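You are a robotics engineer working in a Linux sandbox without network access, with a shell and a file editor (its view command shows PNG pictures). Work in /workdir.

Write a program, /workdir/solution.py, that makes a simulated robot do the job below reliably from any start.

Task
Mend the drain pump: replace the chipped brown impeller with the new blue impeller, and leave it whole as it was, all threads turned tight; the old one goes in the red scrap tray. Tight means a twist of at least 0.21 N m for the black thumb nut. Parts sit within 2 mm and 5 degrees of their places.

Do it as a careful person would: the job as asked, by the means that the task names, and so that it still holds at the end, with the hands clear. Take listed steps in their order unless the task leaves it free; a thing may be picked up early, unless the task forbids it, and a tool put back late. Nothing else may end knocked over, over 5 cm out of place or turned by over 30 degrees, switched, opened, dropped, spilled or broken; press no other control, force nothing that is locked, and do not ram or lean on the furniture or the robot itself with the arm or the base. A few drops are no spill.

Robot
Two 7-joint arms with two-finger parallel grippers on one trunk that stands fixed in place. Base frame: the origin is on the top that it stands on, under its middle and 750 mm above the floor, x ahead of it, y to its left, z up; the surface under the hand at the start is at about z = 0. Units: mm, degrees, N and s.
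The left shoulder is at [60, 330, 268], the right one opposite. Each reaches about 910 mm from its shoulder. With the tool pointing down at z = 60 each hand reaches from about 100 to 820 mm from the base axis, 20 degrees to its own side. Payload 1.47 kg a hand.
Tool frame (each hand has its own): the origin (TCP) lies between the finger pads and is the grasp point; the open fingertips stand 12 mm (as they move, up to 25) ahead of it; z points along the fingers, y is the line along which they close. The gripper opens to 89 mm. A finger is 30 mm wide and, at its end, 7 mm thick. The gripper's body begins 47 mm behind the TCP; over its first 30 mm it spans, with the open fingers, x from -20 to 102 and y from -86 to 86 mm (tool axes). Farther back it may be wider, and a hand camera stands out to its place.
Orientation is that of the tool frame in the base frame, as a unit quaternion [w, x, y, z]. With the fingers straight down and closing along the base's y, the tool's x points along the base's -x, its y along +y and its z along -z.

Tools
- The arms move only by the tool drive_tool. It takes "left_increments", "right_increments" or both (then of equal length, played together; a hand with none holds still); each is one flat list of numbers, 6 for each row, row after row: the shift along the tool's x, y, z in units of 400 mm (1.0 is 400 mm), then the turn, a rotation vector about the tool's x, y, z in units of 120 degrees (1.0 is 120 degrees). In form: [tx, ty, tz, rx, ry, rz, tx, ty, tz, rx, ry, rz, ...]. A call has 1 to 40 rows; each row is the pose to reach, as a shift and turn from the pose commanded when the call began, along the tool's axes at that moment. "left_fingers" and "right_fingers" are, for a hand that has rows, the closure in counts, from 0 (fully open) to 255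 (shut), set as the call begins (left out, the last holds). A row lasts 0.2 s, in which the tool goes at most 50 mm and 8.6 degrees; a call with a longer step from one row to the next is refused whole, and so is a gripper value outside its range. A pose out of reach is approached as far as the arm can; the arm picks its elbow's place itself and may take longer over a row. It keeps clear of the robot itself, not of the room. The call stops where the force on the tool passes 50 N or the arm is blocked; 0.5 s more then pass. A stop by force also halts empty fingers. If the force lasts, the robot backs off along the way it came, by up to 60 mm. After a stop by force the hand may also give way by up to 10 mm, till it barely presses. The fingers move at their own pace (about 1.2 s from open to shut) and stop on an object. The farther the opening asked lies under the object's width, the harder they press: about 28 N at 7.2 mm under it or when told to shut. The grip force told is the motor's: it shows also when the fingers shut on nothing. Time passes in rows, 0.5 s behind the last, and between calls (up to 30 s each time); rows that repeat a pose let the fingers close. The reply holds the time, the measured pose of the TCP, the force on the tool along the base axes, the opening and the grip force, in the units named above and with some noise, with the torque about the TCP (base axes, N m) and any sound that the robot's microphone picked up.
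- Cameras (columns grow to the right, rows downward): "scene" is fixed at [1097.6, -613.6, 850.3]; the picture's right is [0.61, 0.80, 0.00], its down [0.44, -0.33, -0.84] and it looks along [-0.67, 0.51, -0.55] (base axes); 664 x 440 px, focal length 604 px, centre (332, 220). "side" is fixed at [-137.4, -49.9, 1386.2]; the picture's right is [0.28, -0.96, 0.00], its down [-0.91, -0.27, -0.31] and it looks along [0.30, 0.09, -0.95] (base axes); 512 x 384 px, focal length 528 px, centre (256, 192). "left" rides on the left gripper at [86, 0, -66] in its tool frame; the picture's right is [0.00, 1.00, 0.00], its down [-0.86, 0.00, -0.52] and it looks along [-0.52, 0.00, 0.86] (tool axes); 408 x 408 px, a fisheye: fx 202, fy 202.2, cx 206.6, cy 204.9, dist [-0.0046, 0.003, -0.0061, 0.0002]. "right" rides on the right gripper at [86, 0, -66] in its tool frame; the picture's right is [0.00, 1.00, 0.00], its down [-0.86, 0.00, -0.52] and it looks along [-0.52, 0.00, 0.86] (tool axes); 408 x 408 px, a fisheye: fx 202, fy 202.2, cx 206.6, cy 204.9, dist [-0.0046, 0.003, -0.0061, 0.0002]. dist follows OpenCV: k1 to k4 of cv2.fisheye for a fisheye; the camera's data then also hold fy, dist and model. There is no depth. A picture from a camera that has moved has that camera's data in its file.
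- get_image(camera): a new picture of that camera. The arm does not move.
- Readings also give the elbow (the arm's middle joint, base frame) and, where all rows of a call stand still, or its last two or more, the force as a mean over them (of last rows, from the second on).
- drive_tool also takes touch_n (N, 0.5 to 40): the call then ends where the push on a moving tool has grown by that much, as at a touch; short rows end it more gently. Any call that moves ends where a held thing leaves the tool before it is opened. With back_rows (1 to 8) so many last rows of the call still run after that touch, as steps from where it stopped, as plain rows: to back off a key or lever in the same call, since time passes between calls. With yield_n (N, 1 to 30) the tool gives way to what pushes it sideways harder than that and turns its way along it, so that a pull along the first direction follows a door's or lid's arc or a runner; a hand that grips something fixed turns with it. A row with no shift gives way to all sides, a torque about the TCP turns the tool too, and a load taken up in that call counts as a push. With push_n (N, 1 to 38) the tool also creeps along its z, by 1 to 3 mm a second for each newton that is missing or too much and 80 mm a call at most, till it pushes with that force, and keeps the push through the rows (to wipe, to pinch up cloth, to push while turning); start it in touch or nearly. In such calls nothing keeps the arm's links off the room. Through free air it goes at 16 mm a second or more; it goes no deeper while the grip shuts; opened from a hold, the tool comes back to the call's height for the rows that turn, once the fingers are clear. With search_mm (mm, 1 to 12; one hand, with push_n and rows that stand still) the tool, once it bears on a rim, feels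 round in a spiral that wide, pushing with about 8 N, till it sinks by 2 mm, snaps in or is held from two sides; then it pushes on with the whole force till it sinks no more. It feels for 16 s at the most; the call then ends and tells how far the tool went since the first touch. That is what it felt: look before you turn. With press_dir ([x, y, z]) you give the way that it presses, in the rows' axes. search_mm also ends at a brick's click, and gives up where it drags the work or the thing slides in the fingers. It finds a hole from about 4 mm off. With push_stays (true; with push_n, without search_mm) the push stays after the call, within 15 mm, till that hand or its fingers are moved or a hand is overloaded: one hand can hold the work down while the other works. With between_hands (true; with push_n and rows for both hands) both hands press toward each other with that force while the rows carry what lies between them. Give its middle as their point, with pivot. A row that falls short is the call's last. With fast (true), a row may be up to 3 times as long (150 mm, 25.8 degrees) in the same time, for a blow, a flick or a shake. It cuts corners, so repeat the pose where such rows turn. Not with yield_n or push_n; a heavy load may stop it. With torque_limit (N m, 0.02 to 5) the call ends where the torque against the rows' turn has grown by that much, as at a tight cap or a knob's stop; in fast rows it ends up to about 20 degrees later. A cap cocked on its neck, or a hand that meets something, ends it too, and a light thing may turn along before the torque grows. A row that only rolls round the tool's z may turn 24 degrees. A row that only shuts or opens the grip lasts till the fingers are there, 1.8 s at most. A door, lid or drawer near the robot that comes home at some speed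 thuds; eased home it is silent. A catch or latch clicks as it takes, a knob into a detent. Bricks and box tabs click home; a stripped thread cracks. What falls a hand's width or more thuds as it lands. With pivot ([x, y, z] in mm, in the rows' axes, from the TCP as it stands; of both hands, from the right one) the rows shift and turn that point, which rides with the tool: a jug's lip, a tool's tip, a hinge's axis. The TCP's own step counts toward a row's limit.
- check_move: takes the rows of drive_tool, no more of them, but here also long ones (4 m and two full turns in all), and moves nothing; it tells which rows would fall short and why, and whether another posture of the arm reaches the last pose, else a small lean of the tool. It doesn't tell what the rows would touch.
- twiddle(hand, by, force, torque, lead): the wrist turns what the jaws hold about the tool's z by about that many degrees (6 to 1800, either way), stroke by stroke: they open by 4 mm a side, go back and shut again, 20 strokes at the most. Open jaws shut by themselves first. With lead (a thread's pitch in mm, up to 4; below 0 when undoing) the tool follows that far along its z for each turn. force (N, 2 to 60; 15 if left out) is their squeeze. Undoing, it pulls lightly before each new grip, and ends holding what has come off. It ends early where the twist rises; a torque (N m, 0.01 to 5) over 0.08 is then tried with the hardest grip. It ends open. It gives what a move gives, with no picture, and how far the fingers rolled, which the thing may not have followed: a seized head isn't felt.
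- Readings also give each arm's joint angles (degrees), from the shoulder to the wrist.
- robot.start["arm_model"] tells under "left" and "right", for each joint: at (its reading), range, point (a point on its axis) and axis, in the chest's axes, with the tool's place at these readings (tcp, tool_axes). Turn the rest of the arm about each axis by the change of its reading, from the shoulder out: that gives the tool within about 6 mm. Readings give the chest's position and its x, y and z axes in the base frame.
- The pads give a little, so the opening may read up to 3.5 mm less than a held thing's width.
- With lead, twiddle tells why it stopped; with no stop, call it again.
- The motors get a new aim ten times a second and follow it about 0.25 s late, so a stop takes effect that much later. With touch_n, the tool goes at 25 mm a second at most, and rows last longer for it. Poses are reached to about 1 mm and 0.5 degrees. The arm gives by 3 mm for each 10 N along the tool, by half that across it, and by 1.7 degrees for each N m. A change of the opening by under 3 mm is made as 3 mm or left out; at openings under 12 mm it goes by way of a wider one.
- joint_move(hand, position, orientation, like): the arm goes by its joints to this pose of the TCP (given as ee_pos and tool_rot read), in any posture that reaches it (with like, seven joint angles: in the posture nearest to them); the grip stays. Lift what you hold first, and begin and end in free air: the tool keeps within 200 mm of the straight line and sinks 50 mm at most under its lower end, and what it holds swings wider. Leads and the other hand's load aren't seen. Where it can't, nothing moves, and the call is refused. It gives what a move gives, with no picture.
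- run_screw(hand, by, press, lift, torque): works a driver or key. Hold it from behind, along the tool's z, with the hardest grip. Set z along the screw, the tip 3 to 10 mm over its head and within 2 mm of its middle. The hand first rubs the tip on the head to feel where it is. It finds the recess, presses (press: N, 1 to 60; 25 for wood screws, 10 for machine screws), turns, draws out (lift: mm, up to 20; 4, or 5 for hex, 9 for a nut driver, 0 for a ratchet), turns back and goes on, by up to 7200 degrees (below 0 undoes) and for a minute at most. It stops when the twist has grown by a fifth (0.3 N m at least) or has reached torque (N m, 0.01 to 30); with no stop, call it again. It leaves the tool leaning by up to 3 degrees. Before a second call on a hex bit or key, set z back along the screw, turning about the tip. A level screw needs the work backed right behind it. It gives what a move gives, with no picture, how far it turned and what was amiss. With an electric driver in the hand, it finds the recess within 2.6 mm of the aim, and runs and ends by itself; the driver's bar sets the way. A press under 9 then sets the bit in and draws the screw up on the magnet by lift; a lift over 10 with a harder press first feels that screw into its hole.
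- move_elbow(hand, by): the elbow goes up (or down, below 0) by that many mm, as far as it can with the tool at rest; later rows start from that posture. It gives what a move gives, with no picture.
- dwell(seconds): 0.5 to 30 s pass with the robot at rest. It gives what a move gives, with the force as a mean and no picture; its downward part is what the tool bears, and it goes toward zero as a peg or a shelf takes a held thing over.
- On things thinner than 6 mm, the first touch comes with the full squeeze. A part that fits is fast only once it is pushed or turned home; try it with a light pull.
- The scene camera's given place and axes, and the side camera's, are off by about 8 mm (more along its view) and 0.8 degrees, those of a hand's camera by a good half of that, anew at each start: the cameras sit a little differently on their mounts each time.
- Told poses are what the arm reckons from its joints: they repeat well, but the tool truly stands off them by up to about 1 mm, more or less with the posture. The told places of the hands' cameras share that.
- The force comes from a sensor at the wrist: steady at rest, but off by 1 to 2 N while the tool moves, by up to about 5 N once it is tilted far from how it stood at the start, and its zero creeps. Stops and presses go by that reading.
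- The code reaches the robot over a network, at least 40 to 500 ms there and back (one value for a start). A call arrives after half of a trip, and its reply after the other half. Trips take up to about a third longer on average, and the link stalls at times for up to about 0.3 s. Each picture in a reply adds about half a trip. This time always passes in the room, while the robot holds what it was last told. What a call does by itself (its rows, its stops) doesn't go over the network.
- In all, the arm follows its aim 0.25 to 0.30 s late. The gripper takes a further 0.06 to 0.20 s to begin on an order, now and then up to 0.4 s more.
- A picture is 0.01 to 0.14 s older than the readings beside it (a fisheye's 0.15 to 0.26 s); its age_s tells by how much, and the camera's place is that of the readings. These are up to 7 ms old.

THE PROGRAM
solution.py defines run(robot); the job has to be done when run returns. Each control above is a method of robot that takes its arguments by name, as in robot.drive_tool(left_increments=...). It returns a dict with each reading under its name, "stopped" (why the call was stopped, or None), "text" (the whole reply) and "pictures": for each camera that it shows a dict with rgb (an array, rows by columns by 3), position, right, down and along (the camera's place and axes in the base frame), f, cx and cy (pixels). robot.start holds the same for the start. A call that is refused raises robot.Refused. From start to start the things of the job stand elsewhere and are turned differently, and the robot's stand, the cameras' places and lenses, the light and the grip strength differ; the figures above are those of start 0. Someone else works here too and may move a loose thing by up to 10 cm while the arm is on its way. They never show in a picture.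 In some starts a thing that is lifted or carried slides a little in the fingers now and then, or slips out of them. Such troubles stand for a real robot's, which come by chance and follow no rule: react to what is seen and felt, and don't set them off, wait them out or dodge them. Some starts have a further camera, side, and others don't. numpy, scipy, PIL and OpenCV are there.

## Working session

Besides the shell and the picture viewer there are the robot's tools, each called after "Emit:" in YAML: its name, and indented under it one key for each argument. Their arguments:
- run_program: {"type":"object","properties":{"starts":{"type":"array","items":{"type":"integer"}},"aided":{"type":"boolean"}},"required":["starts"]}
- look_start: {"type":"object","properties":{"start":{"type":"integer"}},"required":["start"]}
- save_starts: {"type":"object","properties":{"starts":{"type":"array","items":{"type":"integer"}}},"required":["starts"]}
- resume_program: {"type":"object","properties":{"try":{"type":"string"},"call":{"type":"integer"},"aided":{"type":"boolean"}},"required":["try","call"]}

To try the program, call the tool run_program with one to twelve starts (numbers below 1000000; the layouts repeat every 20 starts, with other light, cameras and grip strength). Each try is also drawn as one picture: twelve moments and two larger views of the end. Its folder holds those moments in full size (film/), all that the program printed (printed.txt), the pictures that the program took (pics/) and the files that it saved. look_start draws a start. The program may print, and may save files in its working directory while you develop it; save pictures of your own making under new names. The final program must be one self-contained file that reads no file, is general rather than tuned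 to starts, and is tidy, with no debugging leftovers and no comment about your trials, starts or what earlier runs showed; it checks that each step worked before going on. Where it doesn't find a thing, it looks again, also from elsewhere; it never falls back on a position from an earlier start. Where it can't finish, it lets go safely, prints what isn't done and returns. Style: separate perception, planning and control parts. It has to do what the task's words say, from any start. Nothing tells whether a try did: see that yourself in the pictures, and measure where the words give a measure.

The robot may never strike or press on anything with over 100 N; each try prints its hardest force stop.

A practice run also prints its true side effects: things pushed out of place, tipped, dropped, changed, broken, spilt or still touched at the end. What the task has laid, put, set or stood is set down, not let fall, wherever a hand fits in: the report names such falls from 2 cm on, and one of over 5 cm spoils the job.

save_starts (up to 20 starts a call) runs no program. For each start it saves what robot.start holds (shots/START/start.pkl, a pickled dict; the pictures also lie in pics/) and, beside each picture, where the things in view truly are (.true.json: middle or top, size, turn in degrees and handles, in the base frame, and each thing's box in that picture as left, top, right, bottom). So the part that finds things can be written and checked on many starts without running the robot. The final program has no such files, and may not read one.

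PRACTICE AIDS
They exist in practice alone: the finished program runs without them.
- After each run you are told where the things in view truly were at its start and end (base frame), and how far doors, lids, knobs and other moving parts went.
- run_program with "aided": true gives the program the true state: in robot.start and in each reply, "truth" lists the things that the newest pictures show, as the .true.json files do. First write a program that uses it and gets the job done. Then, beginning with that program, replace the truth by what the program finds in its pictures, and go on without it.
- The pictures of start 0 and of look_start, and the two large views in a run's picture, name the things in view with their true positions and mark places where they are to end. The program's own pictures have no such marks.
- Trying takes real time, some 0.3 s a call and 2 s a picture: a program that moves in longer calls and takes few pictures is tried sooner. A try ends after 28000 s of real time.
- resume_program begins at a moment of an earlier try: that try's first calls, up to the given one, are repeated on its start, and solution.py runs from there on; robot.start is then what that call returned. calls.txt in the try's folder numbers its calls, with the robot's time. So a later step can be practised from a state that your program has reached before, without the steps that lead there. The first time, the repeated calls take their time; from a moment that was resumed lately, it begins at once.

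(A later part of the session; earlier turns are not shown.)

```bash
cd /workdir; cat src/a_geometry.py src/b_models.py
```

```text
"""Mend the drain pump: exchange its impeller and close it up again.

The left hand does the work and its camera does the seeing; the right hand holds
the pump down while the old impeller is pulled. Units: mm, degrees, N, s. Poses
are 4 x 4 matrices in the base frame unless their name says otherwise.
"""
import copy
from dataclasses import dataclass, replace
from functools import cache, cached_property
from itertools import islice

import cv2
import numpy as np
from scipy import ndimage
from scipy.spatial.transform import Rotation

# =============================================================================
# Geometry
# =============================================================================

X, Y, Z = np.eye(3)


def shift(x=0.0, y=0.0, z=0.0):
    pose = np.eye(4)
    pose[:3, 3] = x, y, z
    return pose


def turn(x=0.0, y=0.0, z=0.0):
    """A rotation, given as a rotation vector in degrees."""
    pose = np.eye(4)
    pose[:3, :3] = cv2.Rodrigues(np.radians([x, y, z]))[0]
    return pose


def standing(x, y, z, yaw=0.0):
    return shift(x, y, z) @ turn(z=yaw)


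def pointing_down(x, y, z, yaw):
    """A tool pose with the fingers down; its camera lies toward yaw + 180."""
    return standing(x, y, z, yaw) @ turn(y=180)


def inverse(pose):
    result = np.eye(4)
    result[:3, :3] = pose[:3, :3].T
    result[:3, 3] = -pose[:3, :3].T @ pose[:3, 3]
    return result


def apply(pose, points):
    return np.asarray(points, float) @ pose[:3, :3].T + pose[:3, 3]


def rotation_vector(pose):
    return Rotation.from_matrix(pose[:3, :3]).as_rotvec(degrees=True)


def unit(vectors):
    return vectors / np.maximum(np.linalg.norm(vectors, axis=-1, keepdims=True), 1e-9)


def wrap(angle, period=360.0):
    return (angle + period / 2) % period - period / 2


def azimuth(vector):
    return np.degrees(np.arctan2(vector[1], vector[0]))


def yaw_of(pose):
    """Heading of an upright part, or of a tool that points down."""
    return azimuth(pose[:3, 1]) - 90


def tilt_of(pose):
    """How far a pose's z axis leans from straight up."""
    return np.degrees(np.arccos(np.clip(pose[2, 2], -1, 1)))


def apart(a, b):
    """Horizontal distance between two poses."""
    return np.linalg.norm(a[:2, 3] - b[:2, 3])


def difference(a, b):
    """The distance and the angle between two poses."""
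    step = inverse(a) @ b
    return np.linalg.norm(step[:3, 3]), np.linalg.norm(rotation_vector(step))


def attitude_of(pose):
    return shift(*-pose[:3, 3]) @ pose


def span(low, high, step):
    """Evenly spread values from low to high, at most a step apart."""
    return np.linspace(low, high, int(np.ceil((high - low) / step - 1e-6)) + 1)


def lattice(xs, ys, zs):
    return np.stack(np.meshgrid(xs, ys, zs, indexing="ij"), axis=-1).reshape(-1, 3).astype(float)


def disc_lattice(radius, step, zs=(0,)):
    points = lattice(span(-radius, radius, step), span(-radius, radius, step), zs)
    return points[np.hypot(points[:, 0], points[:, 1]) <= radius + step / 2]


# =============================================================================
# Perception: models of the things
# =============================================================================

EDGE_SPACING = 2.0


def _line(start, end, face, other_face, spacing):
    """Edge samples, as rows of: point, tangent and the normals of the two faces."""
    length = np.linalg.norm(end - start)
    count = max(2, int(length / spacing))
    edges = np.empty((count, 4, 3))
    edges[:, 0] = start + (np.arange(count)[:, None] + 0.5) / count * (end - start)
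    edges[:, 1:] = (end - start) / length, face, other_face
    return edges


def _circle(radius, z, face, side, spacing):
    count = max(14, int(2 * np.pi * radius / spacing))
    angle = np.arange(count) * 2 * np.pi / count
    radial = np.c_[np.cos(angle), np.sin(angle), np.zeros(count)]
    edges = np.empty((count, 4, 3))
    edges[:, 0] = radius * radial + z * Z
    edges[:, 1] = np.cross(Z, radial)
    edges[:, 2] = face
    edges[:, 3] = radial if side else face
    return edges


def _slab(origin, rays, low, high):
    """Where rays enter and leave the space between two parallel planes."""
    rays = np.where(np.abs(rays) < 1e-9, 1e-9, rays)
    a, b = (low - origin) / rays, (high - origin) / rays
    return np.minimum(a, b), np.maximum(a, b)


class Box:
    def __init__(self, xs, ys, zs, edges=True, spacing=EDGE_SPACING):
        self.bounds = np.sort(np.array([xs, ys, zs], float), axis=1)
        lines = [np.empty((0, 4, 3))]
        for along in range(3 if edges else 0):
            u, v = (along + 1) % 3, (along + 2) % 3
            for i in (0, 1):
                for j in (0, 1):
                    ends = np.empty((2, 3))
                    ends[:, along] = self.bounds[along]
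                    ends[:, u], ends[:, v] = self.bounds[u, i], self.bounds[v, j]
                    lines.append(_line(*ends, np.eye(3)[u] * (2 * i - 1),
                                       np.eye(3)[v] * (2 * j - 1), spacing))
        self.fixed_edges = np.concatenate(lines)

    def edges(self, eye):
        return self.fixed_edges

    def crossing(self, origin, rays):
        near, far = _slab(origin, rays, self.bounds[:, 0], self.bounds[:, 1])
        return near.max(axis=1), far.min(axis=1)

    def skin(self, step):
        points = lattice(*[span(*ends, step) for ends in self.bounds])
        return points[np.isclose(points[..., None], self.bounds).any(axis=(1, 2))]


class Cylinder:
    """A cylinder along z; hole is the radius of a bore that shows in its ends.

    Bevelled rims get short normals, so that they show only as part of the outline.
    """

    def __init__(self, radius, zs, hole=0.0, edges=True, bevelled=False, spacing=EDGE_SPACING):
        self.radius, self.zs, self.spacing, self.has_edges = radius, zs, spacing, edges
        rims = [np.empty((0, 4, 3))]
        for z, face in zip(zs, (-Z, Z)):
            if edges:
                rims.append(_circle(radius, z, face, True, spacing))
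                rims[-1][:, 2:] *= 0.1 if bevelled else 1
            if hole:
                rims.append(_circle(hole, z, face, False, spacing))
        self.fixed_edges = np.concatenate(rims)

    def edges(self, eye):
        distance = np.hypot(eye[0], eye[1])
        lines = [self.fixed_edges]
        if self.has_edges and distance > 1.5 * self.radius:
            for sign in (-1, 1):
                angle = np.arctan2(eye[1], eye[0]) + sign * np.arccos(self.radius / distance)
                rim = self.radius * np.array([np.cos(angle), np.sin(angle), 0])
                facing = unit(eye - rim)
                lines.append(_line(rim + self.zs[0] * Z, rim + self.zs[1] * Z,
                                   facing, -facing, 1.5 * self.spacing))
        return np.concatenate(lines)

    def crossing(self, origin, rays):
        near, far = _slab(origin[2], rays[:, 2], *self.zs)
        a = np.maximum((rays[:, :2] ** 2).sum(axis=1), 1e-12)
        b = rays[:, :2] @ origin[:2]
        disc = b * b - a * (origin[:2] @ origin[:2] - self.radius ** 2)
        root = np.sqrt(np.maximum(disc, 0))
        return (np.where(disc > 0, np.maximum(near, (-b - root) / a), np.inf),
                np.minimum(far, (-b + root) / a))

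    def skin(self, step):
        rings = [(self.radius, z) for z in span(*self.zs, step)]
        rings += [(radius, z) for radius in span(0, self.radius, step)[:-1] for z in self.zs]
        return np.concatenate([_circle(radius, z, Z, False, step)[:, 0] for radius, z in rings])


class Mark:
    """Lines drawn on a flat face: they show, but hide nothing."""

    def __init__(self, edges):
        self.fixed_edges = edges

    @classmethod
    def circle(cls, radius, z, face=Z, spacing=EDGE_SPACING):
        return cls(_circle(radius, z, face, False, spacing))

    @classmethod
    def square(cls, half, z, face):
        corners = [np.array([half * i, half * j, z])
                   for i, j in ((1, 1), (-1, 1), (-1, -1), (1, -1))]
        return cls(np.concatenate([_line(corners[i - 1], corners[i], face, face, 1.2)
                                   for i in range(4)]))

    def edges(self, eye):
        return self.fixed_edges

    def crossing(self, origin, rays):
        return np.full(len(rays), np.inf), np.zeros(len(rays))

    def skin(self, step):
        return np.empty((0, 3))


class Shape:
    """A set of solids, each with its pose in the shape's frame."""

    def __init__(self, *solids):
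        self.solids = [s if isinstance(s, tuple) else (s, np.eye(4)) for s in solids]

    def plus(self, other, pose):
        return Shape(*self.solids, *[(solid, pose @ at) for solid, at in other.solids])

    @cache
    def skin(self, step=2.5):
        """Points all over the solids' faces."""
        return np.concatenate([apply(at, solid.skin(step)) for solid, at in self.solids])

    def hides(self, eye, points, slack=0.8):
        """Which points lie behind a solid, or inside one, as seen from the eye."""
        distance = np.linalg.norm(points - eye, axis=1)
        rays = (points - eye) / distance[:, None]
        hidden = np.zeros(len(points), bool)
        for solid, at in self.solids:
            near, far = solid.crossing(apply(inverse(at), eye), rays @ at[:3, :3])
            hidden |= (near < distance - slack) & (far > near + 0.3) & (far > 0)
        return hidden

    def visible_edges(self, eye):
        """Points and tangents of the edges that show clearly from the eye."""
        parts = []
        for solid, at in self.solids:
            edges = solid.edges(apply(inverse(at), eye)) @ at[:3, :3].T
            edges[:, 0] += at[:3, 3]
            parts.append(edges)
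        edges = np.concatenate(parts)
        facing = np.einsum("nij,nj->ni", edges[:, 2:], unit(eye - edges[:, 0]))
        outline = (facing.max(axis=1) > 0) & (facing.min(axis=1) <= 0)
        crease = facing.min(axis=1) > 0.3
        edges = edges[outline | crease]
        edges = edges[~self.hides(eye, edges[:, 0])]
        return edges[:, 0], edges[:, 1]


DECK_Z, SHAFT_Z, SLEEVE_Z, STUD_Z = 72.0, 88.0, 106.0, 118.0
STUD_XS = (52.0, -58.0)
COIL_MIDDLE = np.array([0.0, 40.0, 50.0])
PLATE_Z, BOARD_Z, TRAY_FLOOR_Z = 8.0, 8.0, 4.0
IMPELLER_HEIGHT = 19.0

PUMP = Shape(
    Box((-84.7, 84.7), (-59.7, 59.7), (0, PLATE_Z), spacing=5),
    Box((-38, 38), (-27, 58), (14, 46), edges=False),
    Box((-39, 39), (19, 55), (10, 53), edges=False),
    Box((-69.5, -30), (-11.75, 11.75), (66, 71.9), spacing=3),
    Box((30, 63.6), (-11.75, 11.75), (66, 71.9), spacing=3),
    Cylinder(36.7, (66, DECK_Z)),
    Mark.circle(28.5, DECK_Z + 0.4),
    Mark.circle(31.8, DECK_Z + 0.4),
    Box((-3.2, 3.2), (-3.2, 3.2), (DECK_Z, SHAFT_Z), edges=False),
    *[(Cylinder(2.5, (DECK_Z, STUD_Z)), shift(x)) for x in STUD_XS])

COVER = Shape(
    Cylinder(35.8, (0, 5)),
    Cylinder(31, (5, 23)),
    Cylinder(28, (23, 25.9), edges=False),
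    Mark.circle(28, 26),
    Cylinder(13.6, (26, 52.3), hole=10.75),
    (Cylinder(9.9, (28, 56.7)), shift(z=13.5) @ turn(x=90)),
    Box((-58, 52), (-3, 3), (0, 24), edges=False),
    *[(Cylinder(8.9, (0, 34.1), hole=2.85), shift(x)) for x in STUD_XS])

NUT = Shape(
    Cylinder(7, (0, 7), hole=3, spacing=1.2),
    Cylinder(13.8, (7, 16), bevelled=True, spacing=1.2),
    Mark.circle(13, 6.2, -Z, 1.2),
    Mark.circle(13, 17, Z, 1.2),
    Mark.circle(3, 17, Z, 1.2))

IMPELLER = Shape(
    Cylinder(22.9, (0, 3), spacing=1.5),
    Cylinder(9.3, (3, 19), spacing=1.5),
    Mark.square(4, 19, Z),
    Mark.square(4, 0, -Z),
    *[(Box((9, 22.6), (-1.5, 1.5), (3, 19)), turn(z=yaw)) for yaw in (0, 90, 180, 270)])

TRAY = Shape(*[Box(xs, ys, (0, 30), spacing=5) for xs, ys in (
    ((-65, 65), (52, 55)), ((-65, 65), (-55, -52)),
    ((62, 65), (-55, 55)), ((-65, -62), (-55, 55)))])

BOARD = Shape(Box((-85, 85), (-95, 95), (0, BOARD_Z), spacing=5))


def fingertip_reach(opening):
    """How far the fingertips stand ahead of the TCP."""
    return np.sqrt(55 ** 2 - (opening / 2 - 8.9) ** 2) - 30


@cache
def fingers_shape(opening):
    """The fingers and their links in the tool frame, a little oversize."""
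    tip, pad = fingertip_reach(opening), opening / 2
    return Shape(*[Box(xs, side * np.array(ys), zs, edges=False) for side in (-1, 1)
                   for xs, ys, zs in (((-16, 16), (pad - 1.2, pad + 9), (tip - 60, tip + 1.5)),
                                      ((-17, 17), (pad, pad + 17), (tip - 60, tip - 14)),
                                      ((-22, 22), (pad, pad + 50), (tip - 80, tip - 33)))])


@cache
def hand_skin(opening):
    """Points all over a hand and its wrist, in the tool frame."""
    tip, pad = fingertip_reach(opening), opening / 2
    fingers = Shape(*[Box(xs, side * np.array(ys), zs, edges=False) for side in (-1, 1)
                      for xs, ys, zs in (((-15, 15), (pad, pad + 7), (tip - 16, tip)),
                                         ((-16, 16), (pad, pad + 15), (tip - 36, tip - 16)),
                                         ((-20, 20), (pad, pad + 25), (tip - 48, tip - 36)),
                                         ((-20, 20), (pad, pad + 41), (-47, tip - 48)))])
    body = Shape(Box((-20, 102), (-45, 45), (-110, -47), edges=False),
                 Box((-20, 20), (-86, 86), (-77, -47), edges=False),
                 Cylinder(60, (-260, -77), edges=False))
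    return np.concatenate([fingers.skin(6), body.skin(9)])


@dataclass(frozen=True)
class Kind:
    """What a loose part looks like, how it is taken and how it goes on the pump."""

    name: str
    shape: Shape
    colour: str
    bulk: float        # radius of the patch of colour that it shows
    middle: float      # height of its bulk over its underside
    period: float      # turn about its axis after which it looks the same; 0 if round
    grip_z: float      # height on its axis at which the jaws take it
    grip_depth: float  # how far that point lies ahead of the TCP
    grip_step: float   # turn about its axis from one way to take it to the next
    width: float       # the opening that holds it
    peg_z: float       # height of the tips of the pegs that it goes on
    push: float        # the force with which it is put on them
    on_z: float        # its underside sinks below this height under that force


THUMB_NUT = Kind("thumb nut", NUT, "black", 13, 11, 0, 12, 16, 15, 27, STUD_Z, 6, 114.5)
PUMP_COVER = Kind("cover", COVER, "grey", 32, 18, 360, 44, 18, 15, 28.8, STUD_Z, 8, 76)
NEW_IMPELLER = Kind("blue impeller", IMPELLER, "blue", 21, 8, 90, 11, 16, 90, 45.6, SHAFT_Z, 16, 84.5)
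OLD_IMPELLER = replace(NEW_IMPELLER, name="brown impeller", colour="brown")
```

```bash
cd /workdir; ls runs/014_start0; grep -n -E '^(==|!!|  \*)' runs/014_start0/log.txt | cut -c1-200 | head -120; cat dev/wrap.py
```

```text
calls.txt
film
film.png
log.txt
pics
printed.txt
shots.pkl
solution.py
state_0.pkl
state_104.pkl
state_20.pkl
state_239.pkl
state_30.pkl
state_4.pkl
state_59.pkl
state_88.pkl
1:== make room for the left arm #0 w0
6:== find the pump, the board and the tray #4 w11
11:  * find_pump [264.0 -137.4 0.0] y-93.5 t0.0ag 0.60 0.72 2.8s
12:  * find_rectangle wood[261.2 80.2 0.0] y101.9 t0.0ag 0.59 0.85 0.1s
13:  * find_rectangle red[262.6 310.5 0.0] y101.6 t0.0ag 0.44 0.60 0.1s
26:  * follow_pump [262.9 -137.1 0.0] y-93.4 t0.0ag 0.67 0.1s
27:  * follow_pump [263.9 -136.6 0.0] y-93.5 t0.0ag 0.73 0.1s
28:  * calibrate [259.5 -135.6 0.0] y-93.7 t0.0ag 0.67 0.73 0.75 0.71 0.70 0.74 mount [-0.65, -2.82, -3.65, -0.12, 0.3, 0.29] 1.0s
29:  * find_rectangle wood[257.7 82.1 0.0] y101.8 t0.0ag 0.77 0.90 0.84 0.81 0.57 0.48 0.2s
30:  * find_rectangle red[259.6 313.7 0.0] y101.3 t0.0ag 0.57 0.61 0.00 0.50 0.00 0.00 0.1s
31:== find the blue impeller #20 w51
37:  * sight_part blue impeller[[275, 44, 10]] 0.0s
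43:  * sight_part blue impeller[[276, 43, 10]] 0.0s
44:  * find_part blue impeller[274.1 42.9 8.0] y82.1 t0.0ag 0.81 0.73 0.7s
45:== take off the first thumb nut #30 w68
49:  * follow_pump [259.4 -135.4 0.0] y-93.6 t0.0ag 0.68 0.1s
50:  * find_on_pegs thumb nut -0.3ag 0.73 0.1s
57:  * follow_pump [259.6 -135.4 0.0] y-93.7 t0.0ag 0.67 0.1s
58:  * find_on_pegs thumb nut 1.7ag 0.71 0.1s
65:  * follow_pump [259.5 -135.4 0.0] y-93.7 t0.0ag 0.67 0.1s
66:  * find_on_pegs thumb nut 4.3ag 0.68 0.1s
81:  * sight_part thumb nut[[379, -90, 14]] 0.1s
82:  * find_part thumb nut[379.6 -90.5 0.0] y160.1 t0.0ag 0.56 0.61 2.2s
83:== take off the second thumb nut #59 w511
87:  * follow_pump [259.5 -135.7 0.0] y-93.7 t0.0ag 0.76 0.1s
88:  * find_on_pegs thumb nut 0.2ag 0.79 0.1s
95:  * follow_pump [259.3 -135.5 0.0] y-93.6 t0.0ag 0.74 0.1s
96:  * find_on_pegs thumb nut 2.1ag 0.77 0.1s
103:  * follow_pump [259.6 -135.2 0.0] y-93.6 t0.0ag 0.76 0.1s
104:  * find_on_pegs thumb nut 4.3ag 0.73 0.1s
119:  * sight_part thumb nut[[214, 75, 22]] 0.1s
120:  * find_part thumb nut[214.4 74.4 8.0] y2.7 t0.0ag 0.74 0.81 0.3s
121:== take off the cover #88 w905
125:  * follow_pump [259.2 -135.7 0.0] y-93.5 t0.0ag 0.76 0.1s
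126:  * find_on_pegs cover -0.3ag 0.70 0.1s
140:  * sight_part cover[[445, -180, 30]] 0.1s
141:  * find_part cover[424.4 -181.1 0.0] y-87.4 t0.0ag 0.71 0.69 1.8s
142:== put the brown impeller in the scrap tray #104 w947
146:  * follow_pump [259.5 -135.4 0.0] y-93.7 t0.0ag 0.84 0.1s
147:  * find_on_pegs brown impeller -0.2ag 0.67 0.1s
158:  * follow_pump [259.5 -135.4 0.0] y-93.7 t0.0ag 0.84 0.1s
159:  * find_on_pegs brown impeller -0.1ag 0.64 0.1s
165:!! #122 Trying to put the brown impeller in the scrap tray: the brown impeller slipped out of the fingers.
178:  * find_pump [259.6 -135.6 0.0] y-93.4 t0.0ag 0.78 0.76 1.4s
179:  * find_rectangle wood[257.9 81.9 0.0] y101.8 t0.0ag 0.76 0.90 0.1s
180:  * find_rectangle red[259.5 314.9 0.0] y101.5 t0.0ag 0.55 0.59 0.1s
188:  * find_on_pegs brown impeller None 0.0s
189:  * find_on_pegs brown impeller None 0.1s
190:  * sight_part brown impeller[] 0.0s
191:  * find_part brown impellerNone 0.0s
197:  * sight_part brown impeller[[353, -229, 14]] 0.0s
203:  * sight_part brown impeller[[340, -234, 10]] 0.0s
204:  * find_part brown impeller[352.9 -228.2 20.1] y-62.4 t179.4ag 0.89 0.79 4.5s
205:!! #151 Trying to put the brown impeller in the scrap tray: the hand can't get at the brown impeller.
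213:  * find_pump [259.7 -135.7 0.0] y-93.5 t0.0ag 0.78 0.75 1.4s
214:  * find_rectangle wood[257.6 82.0 0.0] y101.8 t0.0ag 0.78 0.89 0.1s
215:  * find_rectangle red[259.4 314.9 0.0] y101.6 t0.0ag 0.55 0.59 0.1s
223:  * sight_part brown impeller[[352, -227, 14]] 0.0s
224:  * find_part brown impeller[352.9 -228.2 20.0] y-61.5 t179.3ag 0.89 0.78 5.2s
225:!! #165 Trying to put the brown impeller in the scrap tray: the hand can't get at the brown impeller.
233:  * find_pump [259.8 -135.4 0.0] y-93.6 t0.0ag 0.73 0.76 1.7s
234:  * find_rectangle wood[257.9 82.3 0.0] y101.8 t0.0ag 0.78 0.90 0.1s
235:  * find_rectangle red[258.5 317.3 0.0] y100.9 t0.0ag 0.50 0.65 0.1s
245:  * sight_part brown impeller[[352, -227, 14]] 0.0s
246:  * find_part brown impeller[352.8 -228.3 20.2] y117.1 t179.7ag 0.89 0.78 5.5s
247:!! #181 Trying to put the brown impeller in the scrap tray: the hand can't get at the brown impeller.
255:  * find_pump [259.8 -135.8 0.0] y-93.6 t0.0ag 0.72 0.76 1.2s
256:  * find_rectangle wood[257.8 82.2 0.0] y101.8 t0.0ag 0.78 0.90 0.1s
257:  * find_rectangle red[258.5 317.3 0.0] y100.9 t0.0ag 0.51 0.61 0.1s
265:  * sight_part brown impeller[[353, -228, 14]] 0.0s
266:  * find_part brown impeller[352.7 -228.4 19.6] y118.8 t179.0ag 0.87 0.78 5.2s
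267:!! #195 Trying to put the brown impeller in the scrap tray: the hand can't get at the brown impeller.
275:  * find_pump [259.7 -135.5 0.0] y-93.6 t0.0ag 0.73 0.76 1.5s
276:  * find_rectangle wood[257.8 82.4 0.0] y101.8 t0.0ag 0.78 0.89 0.1s
277:  * find_rectangle red[258.6 317.0 0.0] y101.0 t0.0ag 0.52 0.66 0.1s
285:  * sight_part brown impeller[[353, -227, 14]] 0.0s
286:  * find_part brown impeller[352.8 -228.3 20.0] y118.1 t178.7ag 0.88 0.76 5.2s
287:!! #209 Trying to put the brown impeller in the scrap tray: the hand can't get at the brown impeller.
295:  * find_pump [259.8 -135.5 0.0] y-93.6 t0.0ag 0.73 0.77 1.5s
296:  * find_rectangle wood[257.9 82.2 0.0] y101.8 t0.0ag 0.78 0.89 0.1s
297:  * find_rectangle red[258.7 316.9 0.0] y101.1 t0.0ag 0.53 0.68 0.1s
307:  * sight_part brown impeller[[352, -228, 14]] 0.1s
308:  * find_part brown impeller[352.7 -228.4 20.1] y-62.3 t179.7ag 0.89 0.78 5.6s
309:!! #225 Trying to put the brown impeller in the scrap tray: the hand can't get at the brown impeller.
317:  * find_pump [259.7 -135.6 0.0] y-93.6 t0.0ag 0.75 0.77 1.8s
318:  * find_rectangle wood[257.9 82.1 0.0] y101.8 t0.0ag 0.76 0.90 0.1s
319:  * find_rectangle red[258.7 317.2 0.0] y101.3 t0.0ag 0.53 0.71 0.1s
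327:  * sight_part brown impeller[[359, -223, 22]] 0.1s
328:  * find_part brown impeller[352.5 -228.2 19.4] y116.6 t179.1ag 0.89 0.78 5.9s
329:!! #239 Trying to put the brown impeller in the scrap tray: the hand can't get at the brown impeller.
330:== take the hands clear #239 w1374
332:!! #240 Not done: put the brown impeller in the scrap tray; fit the blue impeller; put the cover back; screw on the first thumb nut; screw on the second thumb nut; check that the first thumb nut i


# ---------------- dev wrapper ----------------
import time, pickle, builtins, traceback, functools
_log = open('log.txt', 'w'); _t0 = time.time(); _shots = []; _n = [0]; _job = []
def log(*a): builtins.print(*a, file=_log, flush=True)
def print(*a):
    builtins.print(*a); log('!!', '#%d' % _n[0], *a)
def _p(T):
    if T is None: return 'None'
    return '[%.1f %.1f %.1f] y%.1f t%.1f' % (*T[:3, 3], wrap(yaw_of(T)), tilt_of(T))
class Spy:
    def __init__(s, robot): s.r = robot; s.start = robot.start; s.Refused = robot.Refused; s.last = dict(robot.start)
    def __getattr__(s, name):
        def call(**k):
            if _n[0] > MAXCALLS or time.time() - _t0 > MAXWALL: raise RuntimeError('watchdog')
            h = k.get('hand') or ('right' if 'right_increments' in k else 'left')
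            rows = len(k.get(h + '_increments', [])) // 6
            opts = ' '.join('%s=%s' % (a, np.round(np.array(v, float), 2).tolist()) for a, v in k.items() if not a.endswith('increments') and a not in ('hand', 'camera', 'orientation'))
            _n[0] += 1
            try: r = getattr(s.r, name)(**k)
            except s.Refused as e:
                log('#%d' % _n[0], name, h, opts, 'REFUSED', e); raise
            s.last.update(r); l = s.last
            text = ' | '.join(x for x in r['text'].split('\n') if not x.startswith(('left', 'right', 'chest', 't:')))
            if name == 'check_move':
                log('#%d check %s %d %s' % (_n[0], h[0], rows, r['text'].replace('\n', ' | ')[:230])); return r
            if name == 'get_image':
                _shots.append(dict(tag='#%d' % _n[0], cam='left', pic=r['pictures']['left'], truth=r.get('truth'), read={a: v for a, v in l.items() if a not in ('pictures', 'truth', 'arm_model')}))
                log('#%d pic%d' % (_n[0], len(_shots) - 1), '; '.join('%s %s %d %d' % (t['name'].replace('black thumb ', '').replace('pump ', '').replace(' impeller', '').replace('chipped ', '').replace('new ', ''), ','.join('%d' % x for x in t['centre']), t['yaw'], t['tilt']) for t in r.get('truth') or [] if 'centre' in t and any(w in t['name'] for w in ('nut', 'impeller', 'cover', 'motor'))))
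                return r
            T = shift(*l[h + '_ee_pos']); T[:3, :3] = Rotation.from_quat(np.roll(l[h + '_tool_rot'], -1)).as_matrix()
            log('#%d t%.0f w%d %s %s%d %s ->' % (_n[0], l['t'], time.time() - _t0, name[:5], h[0].upper(), rows, opts), _p(T), 'F', l[h + '_contact_force'], 'Tz', l[h + '_torque'][2], 'op', l[h + '_opening'], 'J7 %d' % l[h + '_joint angles'][6], ('RF %s' % l['right_contact_force']) if h == 'left' and _job and _job[0].holder.at_pump else '', text.replace('the force on the tool changed by as much as was asked', 'TOUCH').replace("; the commanded pose now lies on the row's line, as far along as the tool got", '').replace('stopped in ', '').replace(' (%s hand)' % h, '')[:200])
            return r
        return call
def _spy(name, fmt):
    f = globals()[name]
    @functools.wraps(f)
    def g(*a, **k):
        t = time.process_time(); r = f(*a, **k); log('  *', name, fmt(r, *a, **k), '%.1fs' % (time.process_time() - t)); return r
    globals()[name] = g
def _ag(views, shape, T): return '' if T is None else 'ag ' + ' '.join('%.2f' % agreement([v], shape, T) for v in views)
_spy('find_pump', lambda r, v, s: _p(r) + _ag(v, s, r))
_spy('calibrate', lambda r, v, s, p: _p(r) + _ag(v, s, r) + ' mount %s' % v[0].mount.round(2).tolist())
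_spy('follow_pump', lambda r, v, s, p: _p(r) + _ag([v], s, r))
_spy('find_rectangle', lambda r, v, s, c, l: c + _p(r) + _ag(v, s, r))
_spy('find_part', lambda r, v, sc, p, n, rad: p.kind.name + _p(r) + _ag(v, p.kind.shape, r))
_spy('follow_part', lambda r, v, sc, p: p.kind.name + _p(r) + _ag(v, p.kind.shape, r))
_spy('sight_part', lambda r, v, sc, p, n, rad: p.kind.name + str(np.round(r).astype(int).tolist()))
_spy('find_on_pegs', lambda r, v, sc, p: '%s %s' % (p.kind.name, r if r is None else '%.1f' % r + _ag([v.behind(sc.pump_shape(p), sc.pump)], p.kind.shape, sc.pump @ shift(z=r) @ p.seat)))
_spy('find_in_hand', lambda r, v, k, g, m: '%s slid=%s %s -> %s %s world %s' % (k.name, m, _p(g), _p(r), _ag([v.from_tool()], k.shape, r), _p(None if r is None else v.tool @ r)))
_persevere = Job.persevere
def _pers(self, name, *a):
    log('==', name, '#%d' % _n[0], 'w%d' % (time.time() - _t0))
    sc = self.scene
    pickle.dump(dict(mount=self.hand.mount, pump=sc.pump, board=sc.board, tray=sc.tray, open=np.packbits(sc.open_table), parts=[(p.mounted, p.lift, p.pose, p.trace) for p in sc.parts]), open('state_%d.pkl' % _n[0], 'wb'))
    return _persevere(self, name, *a)
Job.persevere = _pers
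MAXCALLS, MAXWALL = 1300, 5400
def main(job): job.run()
def run(robot):
    try:
        job = Job(Spy(robot)); _job.append(job); main(job)
    except Exception:
        log(traceback.format_exc()); builtins.print(traceback.format_exc()[-600:])
    finally:
        pickle.dump(_shots, open('shots.pkl', 'wb'))
```

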